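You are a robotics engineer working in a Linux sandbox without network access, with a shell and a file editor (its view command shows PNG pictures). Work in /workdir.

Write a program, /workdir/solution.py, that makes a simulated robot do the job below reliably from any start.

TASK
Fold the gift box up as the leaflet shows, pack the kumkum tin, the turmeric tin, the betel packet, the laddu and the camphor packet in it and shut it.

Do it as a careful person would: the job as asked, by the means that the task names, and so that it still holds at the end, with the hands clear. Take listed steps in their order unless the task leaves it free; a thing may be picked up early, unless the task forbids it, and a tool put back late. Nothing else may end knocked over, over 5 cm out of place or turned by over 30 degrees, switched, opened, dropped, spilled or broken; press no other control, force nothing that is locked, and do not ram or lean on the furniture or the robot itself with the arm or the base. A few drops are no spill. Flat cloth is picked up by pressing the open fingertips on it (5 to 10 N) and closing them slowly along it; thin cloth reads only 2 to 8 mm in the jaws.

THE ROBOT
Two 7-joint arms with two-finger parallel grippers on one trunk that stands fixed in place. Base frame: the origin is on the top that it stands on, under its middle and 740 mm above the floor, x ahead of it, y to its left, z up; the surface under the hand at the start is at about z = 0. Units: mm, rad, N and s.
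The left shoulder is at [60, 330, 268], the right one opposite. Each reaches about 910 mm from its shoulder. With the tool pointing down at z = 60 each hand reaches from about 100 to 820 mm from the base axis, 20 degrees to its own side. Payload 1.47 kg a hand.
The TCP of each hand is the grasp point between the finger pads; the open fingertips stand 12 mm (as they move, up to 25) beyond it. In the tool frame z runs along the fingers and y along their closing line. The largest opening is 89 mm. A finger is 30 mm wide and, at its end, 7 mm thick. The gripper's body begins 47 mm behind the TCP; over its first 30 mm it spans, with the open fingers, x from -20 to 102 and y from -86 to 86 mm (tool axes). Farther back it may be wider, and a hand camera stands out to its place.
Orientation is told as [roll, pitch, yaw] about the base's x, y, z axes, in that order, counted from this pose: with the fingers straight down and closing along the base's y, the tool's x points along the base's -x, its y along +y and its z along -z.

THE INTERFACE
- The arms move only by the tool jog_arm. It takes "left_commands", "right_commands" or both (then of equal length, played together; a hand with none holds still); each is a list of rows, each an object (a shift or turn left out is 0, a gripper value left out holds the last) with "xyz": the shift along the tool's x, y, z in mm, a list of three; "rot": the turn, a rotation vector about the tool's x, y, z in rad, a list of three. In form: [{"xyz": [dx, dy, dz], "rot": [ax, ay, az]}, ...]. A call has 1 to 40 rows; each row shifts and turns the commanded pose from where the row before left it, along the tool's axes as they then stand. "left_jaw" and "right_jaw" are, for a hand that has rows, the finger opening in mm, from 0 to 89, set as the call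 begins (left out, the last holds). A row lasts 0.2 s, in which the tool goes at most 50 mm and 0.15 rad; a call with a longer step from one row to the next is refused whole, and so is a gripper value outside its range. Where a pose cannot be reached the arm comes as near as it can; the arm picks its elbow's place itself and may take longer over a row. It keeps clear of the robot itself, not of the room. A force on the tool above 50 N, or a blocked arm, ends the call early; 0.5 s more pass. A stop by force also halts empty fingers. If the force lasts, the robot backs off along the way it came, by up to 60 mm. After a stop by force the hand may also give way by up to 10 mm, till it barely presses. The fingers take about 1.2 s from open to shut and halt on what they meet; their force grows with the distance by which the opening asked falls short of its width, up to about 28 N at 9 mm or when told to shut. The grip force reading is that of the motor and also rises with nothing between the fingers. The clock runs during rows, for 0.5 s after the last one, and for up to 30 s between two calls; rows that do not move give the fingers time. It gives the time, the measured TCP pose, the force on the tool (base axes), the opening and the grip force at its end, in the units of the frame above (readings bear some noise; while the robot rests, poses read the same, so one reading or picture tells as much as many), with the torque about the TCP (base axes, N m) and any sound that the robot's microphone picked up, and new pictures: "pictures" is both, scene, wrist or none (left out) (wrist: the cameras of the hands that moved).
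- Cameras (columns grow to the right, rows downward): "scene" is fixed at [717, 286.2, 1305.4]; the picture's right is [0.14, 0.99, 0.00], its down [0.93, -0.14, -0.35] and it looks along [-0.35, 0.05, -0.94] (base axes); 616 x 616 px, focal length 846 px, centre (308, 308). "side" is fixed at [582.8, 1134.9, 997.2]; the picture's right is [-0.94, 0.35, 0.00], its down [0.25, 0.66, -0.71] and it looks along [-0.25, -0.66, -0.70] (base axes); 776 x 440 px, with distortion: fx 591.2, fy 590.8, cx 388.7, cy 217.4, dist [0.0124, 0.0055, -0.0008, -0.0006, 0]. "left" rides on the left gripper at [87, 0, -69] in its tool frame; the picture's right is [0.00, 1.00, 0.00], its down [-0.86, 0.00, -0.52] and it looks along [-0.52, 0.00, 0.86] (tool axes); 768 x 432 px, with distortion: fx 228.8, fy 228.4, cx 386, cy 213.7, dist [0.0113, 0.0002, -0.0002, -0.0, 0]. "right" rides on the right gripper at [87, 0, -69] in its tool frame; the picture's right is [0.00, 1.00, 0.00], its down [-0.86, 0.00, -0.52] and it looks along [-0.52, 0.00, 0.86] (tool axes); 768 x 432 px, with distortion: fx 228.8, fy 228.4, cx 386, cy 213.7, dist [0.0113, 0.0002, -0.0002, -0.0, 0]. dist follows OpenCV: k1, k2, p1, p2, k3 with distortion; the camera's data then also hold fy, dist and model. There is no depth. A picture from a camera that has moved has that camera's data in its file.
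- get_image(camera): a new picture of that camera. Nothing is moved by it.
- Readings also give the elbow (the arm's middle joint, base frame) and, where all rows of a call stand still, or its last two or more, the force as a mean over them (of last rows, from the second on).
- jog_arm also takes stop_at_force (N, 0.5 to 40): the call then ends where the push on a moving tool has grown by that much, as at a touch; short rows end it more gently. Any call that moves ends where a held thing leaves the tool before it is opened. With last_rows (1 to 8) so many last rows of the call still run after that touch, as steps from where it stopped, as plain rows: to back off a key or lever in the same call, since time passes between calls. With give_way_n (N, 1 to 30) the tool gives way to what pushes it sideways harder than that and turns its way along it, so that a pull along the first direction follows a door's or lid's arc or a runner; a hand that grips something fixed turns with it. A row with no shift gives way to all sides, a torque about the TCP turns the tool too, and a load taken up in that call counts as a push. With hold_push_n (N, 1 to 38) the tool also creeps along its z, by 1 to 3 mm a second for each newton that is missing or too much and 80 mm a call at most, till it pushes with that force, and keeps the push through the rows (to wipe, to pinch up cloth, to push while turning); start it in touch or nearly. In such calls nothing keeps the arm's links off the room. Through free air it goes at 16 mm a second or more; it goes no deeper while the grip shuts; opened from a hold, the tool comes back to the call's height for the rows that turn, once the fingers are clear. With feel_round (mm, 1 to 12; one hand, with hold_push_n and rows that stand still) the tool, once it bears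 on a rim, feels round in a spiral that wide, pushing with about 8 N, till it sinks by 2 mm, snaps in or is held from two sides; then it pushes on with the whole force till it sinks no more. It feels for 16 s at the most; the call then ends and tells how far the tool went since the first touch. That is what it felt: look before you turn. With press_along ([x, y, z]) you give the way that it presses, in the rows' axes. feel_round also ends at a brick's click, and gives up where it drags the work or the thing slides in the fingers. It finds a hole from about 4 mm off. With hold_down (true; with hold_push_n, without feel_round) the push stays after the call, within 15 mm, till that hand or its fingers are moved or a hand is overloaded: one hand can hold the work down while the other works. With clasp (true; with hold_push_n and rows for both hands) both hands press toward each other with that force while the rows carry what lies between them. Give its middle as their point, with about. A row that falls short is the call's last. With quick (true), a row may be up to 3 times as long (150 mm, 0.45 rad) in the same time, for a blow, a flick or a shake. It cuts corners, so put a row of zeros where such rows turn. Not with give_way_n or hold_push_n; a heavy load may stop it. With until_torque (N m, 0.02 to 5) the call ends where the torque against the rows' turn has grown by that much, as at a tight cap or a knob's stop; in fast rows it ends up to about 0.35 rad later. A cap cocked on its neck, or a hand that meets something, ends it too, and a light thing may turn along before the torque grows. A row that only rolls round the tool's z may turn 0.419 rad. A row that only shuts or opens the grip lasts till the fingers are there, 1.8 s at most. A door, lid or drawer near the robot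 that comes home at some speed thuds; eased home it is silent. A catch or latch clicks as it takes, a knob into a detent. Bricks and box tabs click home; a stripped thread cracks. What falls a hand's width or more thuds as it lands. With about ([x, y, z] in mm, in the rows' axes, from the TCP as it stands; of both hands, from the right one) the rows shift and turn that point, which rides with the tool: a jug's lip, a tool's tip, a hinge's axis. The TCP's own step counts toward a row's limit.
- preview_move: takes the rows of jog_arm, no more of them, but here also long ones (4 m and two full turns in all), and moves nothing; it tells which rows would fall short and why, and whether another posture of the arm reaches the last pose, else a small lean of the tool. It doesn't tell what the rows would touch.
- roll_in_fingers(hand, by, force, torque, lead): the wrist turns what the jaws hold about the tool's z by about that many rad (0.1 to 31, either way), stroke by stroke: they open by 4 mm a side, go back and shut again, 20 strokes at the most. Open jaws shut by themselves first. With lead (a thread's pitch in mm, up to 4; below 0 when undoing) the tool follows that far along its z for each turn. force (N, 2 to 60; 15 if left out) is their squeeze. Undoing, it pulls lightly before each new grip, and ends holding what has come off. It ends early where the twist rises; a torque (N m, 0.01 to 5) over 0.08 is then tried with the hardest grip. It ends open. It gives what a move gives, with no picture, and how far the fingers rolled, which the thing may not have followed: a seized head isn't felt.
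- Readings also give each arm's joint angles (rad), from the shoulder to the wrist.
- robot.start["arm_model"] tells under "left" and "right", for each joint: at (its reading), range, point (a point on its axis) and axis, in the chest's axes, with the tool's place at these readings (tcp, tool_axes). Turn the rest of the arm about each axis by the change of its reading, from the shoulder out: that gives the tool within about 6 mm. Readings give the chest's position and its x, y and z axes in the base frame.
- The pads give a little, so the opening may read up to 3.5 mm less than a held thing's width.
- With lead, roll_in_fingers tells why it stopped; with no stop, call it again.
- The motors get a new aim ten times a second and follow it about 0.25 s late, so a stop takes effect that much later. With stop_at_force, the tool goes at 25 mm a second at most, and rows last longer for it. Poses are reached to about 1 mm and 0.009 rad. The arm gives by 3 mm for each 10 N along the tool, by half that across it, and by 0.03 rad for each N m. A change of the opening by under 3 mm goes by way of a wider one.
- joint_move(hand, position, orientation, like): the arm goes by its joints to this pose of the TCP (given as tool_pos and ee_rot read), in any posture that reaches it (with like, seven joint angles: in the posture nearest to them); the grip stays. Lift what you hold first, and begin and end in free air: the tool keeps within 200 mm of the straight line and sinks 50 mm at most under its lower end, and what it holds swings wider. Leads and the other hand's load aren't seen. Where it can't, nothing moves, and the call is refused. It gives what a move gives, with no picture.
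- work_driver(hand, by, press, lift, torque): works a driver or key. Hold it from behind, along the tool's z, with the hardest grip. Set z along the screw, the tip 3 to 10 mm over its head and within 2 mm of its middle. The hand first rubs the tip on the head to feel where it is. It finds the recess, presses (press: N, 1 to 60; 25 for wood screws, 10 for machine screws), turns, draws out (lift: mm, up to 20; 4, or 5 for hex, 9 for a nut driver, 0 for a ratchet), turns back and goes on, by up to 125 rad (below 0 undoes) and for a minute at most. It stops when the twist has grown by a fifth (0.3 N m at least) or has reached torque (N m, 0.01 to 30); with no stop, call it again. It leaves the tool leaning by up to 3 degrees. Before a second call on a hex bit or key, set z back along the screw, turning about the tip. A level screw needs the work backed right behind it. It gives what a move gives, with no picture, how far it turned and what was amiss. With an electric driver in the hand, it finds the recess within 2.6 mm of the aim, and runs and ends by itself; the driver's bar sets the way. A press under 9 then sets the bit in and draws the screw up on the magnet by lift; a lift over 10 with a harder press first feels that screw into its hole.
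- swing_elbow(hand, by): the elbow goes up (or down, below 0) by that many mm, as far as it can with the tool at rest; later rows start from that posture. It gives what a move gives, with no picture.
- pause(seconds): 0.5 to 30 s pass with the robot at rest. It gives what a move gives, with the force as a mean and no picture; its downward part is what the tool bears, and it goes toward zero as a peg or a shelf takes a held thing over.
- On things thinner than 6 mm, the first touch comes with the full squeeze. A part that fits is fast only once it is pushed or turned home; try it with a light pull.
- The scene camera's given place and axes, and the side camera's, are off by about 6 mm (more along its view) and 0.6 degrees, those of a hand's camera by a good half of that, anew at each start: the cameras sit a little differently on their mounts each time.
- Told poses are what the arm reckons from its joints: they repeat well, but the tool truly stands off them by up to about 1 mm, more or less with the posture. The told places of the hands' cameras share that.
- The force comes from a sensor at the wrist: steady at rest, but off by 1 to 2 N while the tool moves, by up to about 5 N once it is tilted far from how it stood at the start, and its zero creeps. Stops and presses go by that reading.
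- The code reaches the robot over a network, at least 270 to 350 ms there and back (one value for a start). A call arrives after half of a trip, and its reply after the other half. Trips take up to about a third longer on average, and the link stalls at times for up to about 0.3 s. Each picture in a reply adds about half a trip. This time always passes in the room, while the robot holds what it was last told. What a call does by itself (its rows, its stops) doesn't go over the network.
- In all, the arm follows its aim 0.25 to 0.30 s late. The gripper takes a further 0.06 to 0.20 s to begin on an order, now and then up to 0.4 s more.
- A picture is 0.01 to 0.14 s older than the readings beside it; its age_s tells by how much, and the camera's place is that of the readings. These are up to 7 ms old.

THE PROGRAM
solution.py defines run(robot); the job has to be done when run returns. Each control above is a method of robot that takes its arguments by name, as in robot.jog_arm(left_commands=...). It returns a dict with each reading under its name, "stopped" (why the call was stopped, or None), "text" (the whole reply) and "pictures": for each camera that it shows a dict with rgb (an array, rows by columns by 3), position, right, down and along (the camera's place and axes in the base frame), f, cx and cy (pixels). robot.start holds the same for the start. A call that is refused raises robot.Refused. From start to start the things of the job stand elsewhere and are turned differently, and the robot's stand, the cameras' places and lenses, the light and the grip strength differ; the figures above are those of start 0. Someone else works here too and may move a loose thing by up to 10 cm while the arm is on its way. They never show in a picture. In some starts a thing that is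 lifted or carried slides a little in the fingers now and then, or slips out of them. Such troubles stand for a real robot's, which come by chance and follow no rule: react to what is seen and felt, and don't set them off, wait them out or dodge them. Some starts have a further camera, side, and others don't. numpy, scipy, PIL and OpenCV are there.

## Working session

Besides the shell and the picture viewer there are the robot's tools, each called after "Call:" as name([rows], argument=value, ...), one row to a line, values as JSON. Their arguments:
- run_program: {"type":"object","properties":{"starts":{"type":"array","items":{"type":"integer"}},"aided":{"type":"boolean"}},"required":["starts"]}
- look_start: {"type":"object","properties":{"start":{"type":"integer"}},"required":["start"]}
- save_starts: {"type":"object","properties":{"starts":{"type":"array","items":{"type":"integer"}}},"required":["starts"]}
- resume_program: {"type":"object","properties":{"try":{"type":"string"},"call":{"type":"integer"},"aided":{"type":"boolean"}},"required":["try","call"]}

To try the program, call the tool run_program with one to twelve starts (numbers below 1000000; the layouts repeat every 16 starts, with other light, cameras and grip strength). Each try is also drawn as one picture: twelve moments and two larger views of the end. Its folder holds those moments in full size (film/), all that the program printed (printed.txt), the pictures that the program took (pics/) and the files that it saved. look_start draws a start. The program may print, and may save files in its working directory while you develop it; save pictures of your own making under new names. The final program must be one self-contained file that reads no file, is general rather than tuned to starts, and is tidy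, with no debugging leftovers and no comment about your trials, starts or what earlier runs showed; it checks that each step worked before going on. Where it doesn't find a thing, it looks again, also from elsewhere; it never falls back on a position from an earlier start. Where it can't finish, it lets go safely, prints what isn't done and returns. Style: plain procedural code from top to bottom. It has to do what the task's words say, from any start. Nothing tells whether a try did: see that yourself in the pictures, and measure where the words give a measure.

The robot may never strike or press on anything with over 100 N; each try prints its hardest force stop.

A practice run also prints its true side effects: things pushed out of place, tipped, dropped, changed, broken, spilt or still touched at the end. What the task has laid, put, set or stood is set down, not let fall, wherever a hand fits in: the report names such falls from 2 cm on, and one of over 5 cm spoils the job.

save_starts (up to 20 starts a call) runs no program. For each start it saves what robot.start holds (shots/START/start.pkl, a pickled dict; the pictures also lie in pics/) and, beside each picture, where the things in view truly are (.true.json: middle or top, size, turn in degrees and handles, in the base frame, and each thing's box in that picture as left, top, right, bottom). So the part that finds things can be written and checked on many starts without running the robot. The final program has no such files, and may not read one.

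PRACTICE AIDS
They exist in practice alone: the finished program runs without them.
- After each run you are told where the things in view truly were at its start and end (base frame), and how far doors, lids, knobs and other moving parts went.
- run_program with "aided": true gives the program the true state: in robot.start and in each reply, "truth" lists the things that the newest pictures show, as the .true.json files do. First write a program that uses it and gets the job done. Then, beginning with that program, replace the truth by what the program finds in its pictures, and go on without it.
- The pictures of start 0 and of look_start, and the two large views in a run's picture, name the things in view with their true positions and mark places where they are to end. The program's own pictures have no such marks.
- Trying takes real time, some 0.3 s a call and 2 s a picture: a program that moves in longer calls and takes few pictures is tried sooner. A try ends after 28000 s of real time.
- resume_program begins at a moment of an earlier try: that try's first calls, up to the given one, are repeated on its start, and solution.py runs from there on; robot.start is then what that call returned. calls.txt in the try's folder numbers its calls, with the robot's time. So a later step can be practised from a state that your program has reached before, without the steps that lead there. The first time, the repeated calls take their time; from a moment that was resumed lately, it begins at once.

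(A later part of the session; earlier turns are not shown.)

```bash
cd /workdir; cat src/h_walls.py src/j_shut.py; cat dev2/mock.py dev2/log.py dev2/vis.py dev2/x5.py dev2/x3.py; grep -n "def flatten" -A32 dev/lib1.py
```

```text
# ---------------------------------------------------------------- the front wall

FRONT_REACH = 109  # from the front hinge to the free edge of the inner wall
FRONT_DOUBT = {"front": range(0, 91, 6), "top": range(0, 91, 15), "inner": range(0, 91, 15)}


def tip_forward_path(s):
    return [turn(X, angle, (0, -WALL_Y, 0)) @ on_side(s, -38, 1, 0, 14) for angle in np.linspace(0, 50, 8)]


def tip_forward_ways():
    return [way(hand, tip_forward_path(s)[::7], rests=[(-60, -140), (60, -140)], lifts=(-140, 140, -171, END_Y), s=s)
            for hand in HANDS for s in BOTH]


def tip_forward(choice):
    """Tips the box over its front hinge, so that the front panels are left standing off the table."""
    hand, path = choice.hand, tip_forward_path(choice.s)
    pinch_side(hand, choice.s, -38, 1, z=14)
    work(hand, path[1:], rest=10, holding=True)
    work(hand, path[-2::-1])
    let_go(hand)
    job.folds["front"] = 24
    look(hand, doubt={"front": range(0, 41, 4)})
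    if job.folds["front"] < 16:
        raise Stuck("the front wall lies flat again")


def front_ways():
    ways = []
    for s in BOTH:
        x = 60 * s
        roller = [on_front(x, s, 125, 22, 0), on_front(x, s, 7, 100, 0), on_front(x, s, -24, 20, 0, 12), on_front(x, s, -16, 56, 44, -42)]
        prop = aim((-35 * s, 35, CARD), (0, 1), 44)
        ways += [way(hand, roller, [prop] * 4, lifts=(-100, 100, -171, 0), s=s, prop=prop) for hand in HANDS]
    return ways


def roll_front(hand, s):
    """With one closed hand, raises the front wall and rolls its top and the inner wall over into the box."""
    def corner(out, z, lean=0, flank=7):
        return on_front(60 * s, s, out, z, 0, lean, flank)

    def at_edge(angle):
        below = 24 - 12 * (angle - 24) / 66
        return corner(FRONT_REACH * cos(angle) + 1.5 * sin(angle), 1.5 + FRONT_REACH * sin(angle) - below)

    def over_top(angle):
        return corner(-7 * (angle - 90) / 90 + 39 * cos(angle) + 1.5 * sin(angle), 52.5 + 42.5 * sin(angle) - 1.5 * cos(angle))

    start = np.clip(job.folds["front"], 19, 60)
    outside = shift(-20 * Y) @ at_edge(start)
    work(hand, [raised(outside, 110)], jaw=0)
    work(hand, [outside], pace=20)
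    work(hand, [at_edge(start)], pace=2, stop_at_force=2)
    work(hand, [at_edge(angle) for angle in np.linspace(start + 5, 90, 13)] + [over_top(angle) for angle in range(100, 171, 10)])
    tuck = ((-27, 54, 0), (-24, 46, 0), (-22, 36, 3), (-20, 27, 6), (-17, 21, 9), (-12, 22, 12))
    work(hand, [corner(out, z, lean, -7) for out, z, lean in tuck], pace=6)
    work(hand, [corner(-35, 30), corner(-40, 125)], pace=20)
    job.folds.update(front=49, top=50, inner=30)


def squeeze_front(hand, s):
    """Gathers the sprung front wall and inner wall between the fingers and presses them together."""
    def outer_pad(out, z, opening, lean=0):
        return on_front(60 * s, s, out, z, opening, lean, -opening / 2)

    work(hand, [raised(outer_pad(44, 0, 80), 125)], jaw=80)
    work(hand, [outer_pad(44, 29, 80)])
    work(hand, [outer_pad(51 * cos(angle) + 1.5, 29 + 51 * (sin(angle) - sin(51)), 80) for angle in np.linspace(51, 90, 7)], pace=8)
    work(hand, [outer_pad(0, 41, 80, lean) for lean in range(-7, -43, -7)], rest=1)
    for opening in (62, 44):
        work(hand, [outer_pad(0, 42, opening, -42)], jaw=opening, rest=1)
    if reading(hand, "grip_width") > 50:
        raise Stuck("the inner wall is not bent far enough")
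    upright = ((0, 42, -34), (1, 42, -27), (1.5, 42, -20), (3, 38, -17), (4, 34, -14), (7, 31, -9), (11, 29, -4), (17, 25, 0))
    work(hand, [outer_pad(out, z, 44, lean) for out, z, lean in upright], pace=4, rest=1)
    work(hand, [outer_pad(5, 22, 26)], jaw=26, pace=3, rest=1)
    work(hand, [outer_pad(3, 9, 26)], pace=4, rest=1)
    work(hand, [outer_pad(1.5, 8, 12)], jaw=0, pace=4, rest=30)
    if reading(hand, "grip_width") > 11:
        jog(hand, [], rest=30)
    if not 6 < reading(hand, "grip_width") < 12:
        raise Stuck("the inner wall does not lie against the front wall")
    work(hand, [outer_pad(8, 8, 26)], jaw=26, rest=3)


def click_front(hand, s):
    """Presses the wall top down, in the middle and if need be near its ends, till both tabs have clicked home."""
    for x in (0, 55, -55):
        work(hand, [on_front(x, s, -5, 75, 0)], jaw=0, rest=3)
        press_down(hand, on_front(x, s, -5, 57, 0), 24)
        rise(hand, height=70)
        if job.clicks >= 2:
            return rise(hand)
    raise Stuck("the tabs did not click")


def fold_front(choice):
    """One hand pins the floor down while the other folds the double front wall."""
    hand, prop, s = choice.hand, OTHER[choice.hand], choice.s
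    travel(hand, placed(job.spot) @ choice.keys[hand][0])
    travel(prop, placed(job.spot) @ choice.prop, jaw=44)
    press_down(prop, choice.prop, 28)
    look(hand)
    if job.folds["top"] + job.folds["inner"] < 60:
        roll_front(hand, s)
        look(hand)
    squeeze_front(hand, s)
    job.folds.update(front=90, top=90, inner=90)
    job.folds.update({("ear", side, -1): 90 for side in BOTH})
    rise(hand)
    rise(prop)
    make_room(hand, [placed(job.spot) @ on_front(0, s)])
    click_front(hand, s)
    job.done.add("front")
    look(hand)


# ---------------------------------------------------------------- the back wall, the lid's wings and its flap

LID_REACH, FLAP_REACH = FLAP_Y - WALL_Y, END_Y - WALL_Y  # from the back hinge to the flap's hinge and to its edge
LID_DOUBT = {"back": range(10, 71, 5), "flap": (0, 30, 58, 80), **{("wing", s): (0, 45, 97) for s in BOTH}}


def tip_back_path(s):
    return [turn(-X, angle, (0, WALL_Y, 0)) @ on_front(50 * s, s) for angle in np.linspace(0, 55, 8)]


def tip_back_ways():
    return [way(hand, tip_back_path(s)[::7], rests=[(-60, 200), (60, 200)], lifts=(-140, 140, -WALL_Y, END_Y), s=s)
            for hand in HANDS for s in BOTH]


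def tip_back(choice):
    """Tips the tray over its back hinge, so that the lid is left standing off the table."""
    hand, path = choice.hand, tip_back_path(choice.s)
    pinch_front(hand, 50 * choice.s, choice.s)
    work(hand, path[1:], rest=5, holding=True)
    work(hand, path[-2::-1])
    let_go(hand)
    job.folds["back"] = 15
    look(hand, doubt={"back": range(0, 31, 3)})
    if job.folds["back"] < 9:
        raise Stuck("the back wall lies flat again")


def on_flap(s, depth=55):
    """The grip on the upright lid, so deep below the flap's edge."""
    return aim((58 * s, WALL_Y, FLAP_REACH + 1.5 - depth), (s, 0), CARD)


def on_wing(s, sideways, out, ahead, z=122):
    """A closed hand beside wing s of the upright lid, its camera to the side or to the front."""
    point = (s * (WING_X + out), WALL_Y - ahead, z)
    return aim(point, (s, 0), 0, 34.4, (0, -1)) if sideways else aim(point, (0, -1), 0, 19, (0.28 * s, -0.17))


def wing_path(s, sideways, angles):
    across, along = (15, 6) if sideways else (7, 15)
    radii = np.interp(angles, (0, 60, 90, 125), (31, 33, 26, 33))
    return [on_wing(s, sideways, radius * cos(angle) + 1.5 * sin(angle) + across,
                    radius * sin(angle) - 1.5 * cos(angle) + along * np.interp(angle, (70, 110), (-1, 1)))
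            for angle, radius in zip(angles, radii)]


def flap_path(s, moves):
    """The flap, held near its hinge, as the lid is laid back to each angle and the hand leans forward."""
    hinge = np.array([0, WALL_Y, LID_REACH + 1.5])
    return [shift(LID_REACH * np.array([0, cos(angle), sin(angle) - 1])) @ turn(X, lean, hinge) @ on_flap(s, 33) for angle, lean in moves]


def lid_ways():
    ways = []
    for s in BOTH:
        tray, lifter = on_front(-50 * s, -s), [aim((58 * s, y, z), (s, 0)) for y, z in ((280, 25), (240, 100), (10, 190))]
        for first, second in lattice((0, 1), (0, 1)):
            pairs = [(tray, pose) for pose in lifter] + [(pose, on_flap(s)) for pose in wing_path(-s, first, (0, 170))]
            pairs += [(on_flap(-s, -50), on_flap(s))] + [(on_flap(-s), pose) for pose in wing_path(s, second, (0, 170))]
            pairs += [(flap_path(-s, [(22, 48)])[0], on_front(50 * s, s))]
            ways += [way(hand, *zip(*pairs), lifts=(-140, 140, 0, END_Y), s=s, sideways=(first, second)) for hand in HANDS]
    return ways


def raise_lid(hand, s):
    """Catches the flap's edge with one finger, swings the back wall and lid upright, and takes hold of the lid."""
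    def at_edge(angle, below, gap=0):
        return aim((58 * s, WALL_Y + FLAP_REACH * cos(angle) + gap - 25, 1.5 + FLAP_REACH * sin(angle) - below), (s, 0), 50)

    start = np.clip(job.folds["back"], 12, 45)
    travel(hand, placed(job.spot) @ at_edge(start, 30, 12), jaw=50)
    work(hand, [at_edge(start, 30, 12)], pace=30)
    work(hand, [at_edge(angle, np.interp(angle, (start, 60), (30, 20)), -1) for angle in np.linspace(start, 98, 16)], rest=3)
    job.folds.update(back=90)
    work(hand, [at_edge(90, 22), at_edge(90, 52)])
    pinch(hand, [on_flap(s)], "the lid")


def fold_wing(hand, s, sideways):
    """Sweeps a wing of the upright lid round to the front and well past square."""
    behind = shift((2 * s, 26 if sideways else 16, 0)) @ wing_path(s, sideways, [0])[0]
    travel(hand, placed(job.spot) @ behind, jaw=0)
    work(hand, [behind])
    work(hand, wing_path(s, sideways, [*np.linspace(0, 90, 7), *np.linspace(100, 170, 6)]), rest=16)
    work(hand, [*wing_path(s, sideways, [120]), on_wing(s, sideways, 35, 45), on_wing(s, sideways, 40, 70, 250)])
    job.folds["wing", s] = 97


def fold_lid(choice):
    """Raises the back wall and, with one hand always holding the lid, folds its wings and flap in."""
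    first, second, s = choice.hand, OTHER[choice.hand], choice.s
    pinch_front(first, -50 * s, -s)
    raise_lid(second, s)
    jog(first, [], jaw=36, rest=2)
    fold_wing(first, -s, choice.sideways[0])
    travel(first, placed(job.spot) @ on_flap(-s), jaw=36)
    work(first, [on_flap(-s)])
    pinch(first, [], "the lid")
    let_go(second, 30)
    fold_wing(second, s, choice.sideways[1])
    travel(second, placed(job.spot) @ on_front(50 * s, s, 8), jaw=50)
    pinch_front(second, 50 * s, s, 8, 50)
    jog(first, [], jaw=14, rest=2)
    work(first, [on_flap(-s, 33)])
    pinch(first, [], "the flap")
    work(first, flap_path(-s, [*np.linspace((90, 0), (25, 15), 8), *np.linspace((25, 15), (22, 48), 5)]), rest=7, holding=True)
    work(first, flap_path(-s, np.linspace((22, 48), (45, 15), 6)))
    jog(first, [], jaw=30, rest=2)
    jog(first, [job.aims[first] @ shift(-60 * Z)])
    job.folds.update(back=37, lid=8, flap=58)
    rise(first)
    let_go(second, 36)
    look(first, second, doubt=LID_DOUBT)
    if min(job.folds["wing", side] for side in BOTH) < 75 or job.folds["flap"] < 35:
        raise Stuck("the lid's wings and flap did not stay in")
    job.done.add("wings")


# ---------------------------------------------------------------- shutting the lid

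SHUT_DOUBT = {"back": range(30, 91, 5), "lid": range(0, 91, 5)}


def from_behind(y, z, lean=20):
    """A closed hand whose front edge is at (y, z), leaning back."""
    return aim((0, y, z), (0, 1), 0, lean, (0, 1), -15)


def from_ahead(y, z, lean=0):
    """A closed hand whose back edge is at (y, z), leaning forward."""
    return aim((0, y, z), (0, -1), 0, lean, (0, -1), -15)


def behind_lid(angle, gap=0):
    return from_behind(WALL_Y + LID_REACH * cos(angle) + 2 + gap - 22 * sin(20), 1.5 + LID_REACH * sin(angle) - 22 * cos(20))


def over_lid(angle, reach=52):
    """On the lid, so far from its hinge, when it is open by this angle."""
    return from_behind(WALL_Y - reach * cos(angle) + 1.5 * sin(angle), 52.5 + reach * sin(angle) + 1.5 * cos(angle), min(20, angle - 8))


def shut_ways():
    backstop = from_ahead(-66, 40, 22)
    return [way(hand, [behind_lid(42, 20), behind_lid(70), over_lid(82), over_lid(27), over_lid(15)],
                [backstop] * 4 + [from_ahead(-50, 58)], lifts=(-100, 100, 0, FLAP_Y)) for hand in HANDS]


def shut_lid(choice):
    """One hand brings the lid over and down; the other keeps the tray from sliding, then tucks the flap in."""
    hand, helper = choice.hand, OTHER[choice.hand]
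    hinge = carried(panel_poses(job.folds)["lid"], [(0, FLAP_Y, CARD / 2)])[0]
    start = np.clip(np.degrees(np.arctan2(hinge[2], hinge[1] - WALL_Y)) - 2, 25, 65)
    travel(hand, placed(job.spot) @ behind_lid(start, 20), jaw=0)
    work(hand, [behind_lid(start, 20)])
    travel(helper, placed(job.spot) @ from_ahead(-74, 40, 22), jaw=0)
    work(helper, [from_ahead(-74, 40, 22), from_ahead(-66, 40, 22)], pace=30)
    work(hand, [behind_lid(angle) for angle in np.linspace(start, 70, 6)])
    work(hand, [from_behind(WALL_Y + reach * cos(angle) + 1.5, 1.5 + reach * sin(angle)) for angle, reach in np.linspace((72, 146), (92, 110), 6)])
    work(hand, [over_lid(angle, reach) for angle, reach in np.linspace((82, 57), (62, 54), 4)])
    work(hand, [over_lid(angle) for angle in np.linspace(58, 27, 10)])
    work(helper, [from_ahead(-88, 48, 15), from_ahead(-92, 80)])
    work(helper, [from_ahead(-39 - 42 * cos(angle) - 1.5 * sin(angle), 98 - 42 * sin(angle)) for angle in (29, 36, 43, 50, 58, 66, 72, 77)], pace=4)
    work(hand, [over_lid(angle) for angle in (25, 21, 18, 15)], rest=1)
    work(helper, [from_ahead(-75, 62), from_ahead(-90, 140)])
    work(hand, [over_lid(angle) for angle in (10, 5, 0, -4)], pace=3, rest=5)
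    job.folds.update(back=90, lid=90, flap=90)
    rise(hand)
    look(helper, doubt={"lid": range(30, 91, 5)})
    if job.folds["lid"] < 80:
        raise Stuck("the lid did not stay shut")
    job.done.add("lid")


import sys,time,pickle,glob
exec(''.join(open(f).read() for f in sorted(glob.glob('src/*.py')))+open('dev2/draw.py').read())
np.set_printoptions(precision=0,suppress=True,linewidth=200)
M=pickle.load(open('dev/layouts.pkl','rb'))
log=[]
def approach(c):
    job.aims[c.hand]=raised(placed(job.spot)@c.keys[c.hand][0],110); return True
def move_box(g,route,lift):
    log.append('%s(%s%s n%d>%s)'%('CARRY' if lift else 'move',g.hand[0],g.at[:2],len(route),np.array([*route[-1][:2],wrap(route[-1][2])]))); job.spot=route[-1]
    if g.at=='side': job.folds['side',g.s]=max(job.folds['side',g.s],50)
def mk(name,upd):
    def f(c):
        log.append('%s:%s%.0f'%(name,c.hand[0],way_leeway(c,job.spot[None])[0])); job.folds.update(upd(c)); shots.append((job.spot,dict(job.folds),name))
        job.done|={'FRONT':{'front'},'LID':{'wings'},'SHUT':{'lid'}}.get(name,set())
        if name=='ear':
            b=placed(job.spot)@turn(Z,c.s*c.t*7,(c.s*SIDE_X,c.t*61,0)); job.spot=np.array([*b[:2,3],heading(b[:3,0])])
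    return f
lift_side=mk('lift',lambda c:{('side',c.s):28}); crease_side=mk('crease',lambda c:{('side',c.s):85}); fold_ear=mk('ear',lambda c:{('ear',c.s,c.t):83})
tip_forward=mk('tipf',lambda c:{'front':24}); fold_front=mk('FRONT',lambda c:dict(front=90,top=90,inner=90)); tip_back=mk('tipb',lambda c:{'back':15})
fold_lid=mk('LID',lambda c:{'back':37,'lid':8,'flap':58,('wing',1):97,('wing',-1):97}); shut_lid=mk('SHUT',lambda c:{})
def free_hands(): raise Stuck('no room')
for i in map(int,sys.argv[1:]):
    m=M[i]; map_room(m['leaflet'],m['bearing'],m['board'],m['box']); t=time.time(); log=[]; shots=[]
    job.spot,job.folds=m['box'].copy(),dict.fromkeys(HINGES,0.); job.aims={h:unpolar(h,(300,0,570,0,0,0)) for h in HANDS}
    job.done,job.setbacks,job.way=set(),[],None
    try: do_steps()
    except Stuck as e: log.append('STUCK %s'%e)
    print(i,'t%.0f'%(time.time()-t),' '.join(log),flush=True)
import sys,re,glob
f=glob.glob('/workdir/runs/%s*/printed.txt'%sys.argv[1])[0]
lo,hi=(int(sys.argv[2]),int(sys.argv[3])) if len(sys.argv)>3 else (0,0)
n=0
for l in open(f):
    l=l.rstrip(); m=re.match(r'\s+(\d+) ',l) or re.match(r'(?:LOOK|STATE|WAY) (\d+)',l)
    if m: n=int(m.group(1))
    l=re.sub(r'\s+',' ',l).replace('[ ','[').replace(' ]',']').replace("'",'')
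    call=l.startswith(' ')
    if hi:
        if lo<=n<=hi and not (call and re.search('/swing|/rise',l) and not re.search('stopped|reach',l)): print(re.sub(r'(\d)\.\d?(?=[ \]])',r'\1',l)[:210] if call else l[:230])
    elif not call:
        if l.startswith(('WAY','Try','Not','END','Trace','PLAN')) or 'REFUSED' in l or 'Error' in l: print(re.sub(r'array|\.\d*|[()]','',l)[:130])
    elif re.search('passed its limit|out of reach|heard|held thing',l) and 'prise_side' not in l: print(l[:220])
import sys,time,pickle,glob
exec(''.join(open(f).read() for f in sorted(glob.glob('/workdir/src/*.py'))))
np.set_printoptions(precision=1,suppress=True,linewidth=220)
def short(n): return n[:2] if isinstance(n, str) else n[0][0] + "".join("+" if v > 0 else "-" for v in n[1:])
def looks(run):
    L=pickle.load(open(glob.glob('/workdir/runs/%s*/looks.pkl'%run)[0],'rb'))
    return {l['n']:l for l in L}
def setup(l):
    job.spot,job.folds,job.mounts,job.mount_weight=l['spot'],dict(l['folds']),l['mounts'],l['weight']
    return [prepared(p['name'],dict(p,rgb=cv2.imdecode(p['rgb'],1))) for p in l['pictures']]
def overlay(p,spot,folds,mounts=None,crop=True,H=430):
    im=cv2.resize(p['rgb'][...,::-1].copy(),None,fx=2,fy=2,interpolation=cv2.INTER_CUBIC); Q=[]
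    for c in panel_corners(folds):
        q=project(p,carried(placed(spot),c),mounts)*2+0.5; Q.append(q); cv2.polylines(im,[np.int32(np.clip(q,-9999,9999)*8)],1,(255,0,0),1,cv2.LINE_AA,3)
    if crop:
        Q=np.concatenate(Q); a=np.int32(np.maximum(Q.min(0)-40,0)); b=np.int32(Q.max(0)+40); im=im[a[1]:b[1],a[0]:b[0]]
    return cv2.resize(im,(int(im.shape[1]*H/im.shape[0]),H),interpolation=cv2.INTER_AREA)
def sheet(rows,name='/tmp/o.png'):
    rows=[np.hstack(r) for r in rows]; W=max(r.shape[1] for r in rows)
    cv2.imwrite(name,np.vstack([np.pad(r,((0,0),(0,W-r.shape[1]),(0,0))) for r in rows]))
def err(spot,ts): return np.append((spot[:2]-ts[:2])@placed(ts)[:2,:2],wrap(spot[2]-ts[2]))
def main(robot):
    restore(robot, STATE)
    job.spot = np.array([313., 33., -26.1]); job.aims = {h: measured(h) for h in HANDS}
    hand, s = "right", 1
    DEV.watch = (["other"], ["front", "top", "inner", ("ear", 1, -1), ("ear", -1, -1), ("side", 1), ("side", -1)])
    work(hand, [on_front(60, s, -3.5, 8, 18)], jaw=18, rest=2)
    work(hand, [on_front(60, s, -3.5, 24, 18)])
    work(hand, [on_front(60, s, -3.5, 24)], jaw=7, rest=4)
    for z in (19, 14, 9): work(hand, [on_front(60, s, -3.5, z)], pace=2)
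    jog(hand, [], jaw=26, rest=3)
def main(robot):
    restore(robot, STATE)
    choice = prepare(front_ways())
    hand, prop, s = choice.hand, OTHER[choice.hand], choice.s
    travel(hand, placed(job.spot) @ choice.keys[hand][0])
    travel(prop, placed(job.spot) @ choice.prop, jaw=44)
    press_down(prop, choice.prop, 28)
    look(hand)
    def corner(out, z, lean=0, flank=7):
        return on_front(60 * s, s, out, z, 0, lean, flank)
    def at_edge(angle):
        below = 24 - 12 * (angle - 24) / 66
        return corner(FRONT_REACH * cos(angle) + 1.5 * sin(angle), 1.5 + FRONT_REACH * sin(angle) - below)
    def over_top(angle):
        return corner(-7 * (angle - 90) / 90 + 39 * cos(angle) + 1.5 * sin(angle), 52.5 + 42.5 * sin(angle) - 1.5 * cos(angle))
    start = np.clip(job.folds["front"], 19, 60)
    outside = shift(-20 * Y) @ at_edge(start)
    work(hand, [raised(outside, 110)], jaw=0)
    work(hand, [outside], pace=20)
    work(hand, [at_edge(start)], pace=2, stop_at_force=2)
    DEV.watch = (["other", "own"], ["front", "top", "inner", ("ear", 1, -1), ("ear", -1, -1), ("side", 1), ("side", -1)])
    work(hand, [at_edge(angle) for angle in np.linspace(start + 5, 90, 13)] + [over_top(angle) for angle in range(100, 141, 10)])
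    work(hand, [over_top(angle) for angle in range(150, 171, 10)])
    for a in (0, 15, 30, 45, 60, 75):
        work(hand, [corner(-6 - 36 * cos(a), 55 - 36 * sin(a), max(a - 30, 0) * 0.27, -7)], pace=6)
    work(hand, [corner(-35, 30), corner(-40, 125)], pace=20)
    DEV.watch = (["other"], DEV.watch[1])
    squeeze_front(hand, s)
176:def flatten(h,pt,out,name,L=51.4,top=158,e=12,ln=44,g=11):
177-    H=hinge(h,pt,out,name); ax=np.cross(H.u,EZ); r=L-e
178-    travel(h,*H.M(3,r+1.5,0,3),jaw=36,quiet=True,z=120)
179-    p0=H.M(0,r+1.5,0,3)
180-    H.do('pinch',[p0],jaw=0,still=2,pics='none')
181-    H.do('over',[about(p0,H.o+1.5*EZ,ax,l) for l in np.linspace(0,ln,7)],turn=0.145)
182-    def U(d):
183-        t=np.radians(d); l=np.radians(ln); x=r*np.cos(t)+1.5*np.sin(t); z=1.5+r*np.sin(t)-1.5*np.cos(t)
184-        return H.M(x-g/2*np.cos(l),z-g/2*np.sin(l),ln,g)
185-    H.do('loose',[U(90+ln)],jaw=g,still=2)
186-    H.do('push',[U(d) for d in np.linspace(90+ln,top,5)],still=15)
187-    H.do('back',[U(d) for d in np.linspace(top,90+ln,3)]+[about(H.M(0,r+1.5,0,g),H.o+1.5*EZ,ax,l) for l in np.linspace(ln,0,7)],turn=0.145,pics='none')
188-    H.do('open',[],jaw=30,still=1,pics='none')
189-    H.do('up',[H.M(0,110,0,3)])
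190-def front5(h,xw=0,L=106.5,th0=24):
191-    c,B=boxpose(); u=B@A(0,-1,0); o=c+B@A(xw,-64,0); names='front wall,wall top,inner wall,left front ear,right front ear,left side,right side'
192-    def K(x,z,side=1,l=0):
193-        l=np.radians(l); R=frame(-EZ*np.cos(l)-u*np.sin(l),u); return o+u*x+EZ*z+side*15*R[:,0]-24.4*R[:,2],R
194-    def do(t,poses,**kw):
195-        kw.setdefault('pics','wrist'); r=go(h,poses,quiet=True,**kw); m,M=meas(h); k=m+24.4*M[:,2]-o; F=A(*r[h+'_contact_force']); g=S['T']['gift box']; a=[S['T'].get('gift box '+q,{}).get('now') if 'gift box '+q in S['seen'] else None for q in names.split(',')]
196-        print(S['n'],t,'tip %.1f %.1f'%(k@u,k[2]),'err',m-S[h][0],'F %.1f %.1f'%(F@u,F[2]),(r['stopped'] or '')[14:60],g['centre'],g['yaw'],a,[l for l in r['text'].split('\n') if 'sound' in l or 'heard' in l or 'click' in l])
197-    travel(h,*K(L+12,22),jaw=0,quiet=True,z=140)
198-    def Q(d):
199-        t=np.radians(d); return K(L*np.cos(t)+1.5*np.sin(t),1.5+L*np.sin(t)-24+14*(d-24)/66)
200-    do('at',[Q(th0)],step=2,stop_at_force=2,pics='none')
201-    do('th90',[Q(d) for d in np.arange(30,91,5)])
202-    def T(d):
203-        t=np.radians(d); r=np.interp(d,[90,130,145],[39,45,49]); over=np.interp(d,[145,170],[0,10])
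204-        return K(-7*(d-90)/90+r*np.cos(t)+1.5*np.sin(t)-over,52.5+4.5*np.sin(t)+r*np.sin(t)-1.5*np.cos(t),1,np.interp(d,[120,170],[0,5]))
205-    do('top140',[T(d) for d in np.arange(100,141,10)])
206-    do('top170',[T(d) for d in np.arange(150,171,10)])
207-    return do,K
208-def squeeze(h,xw=60):
```

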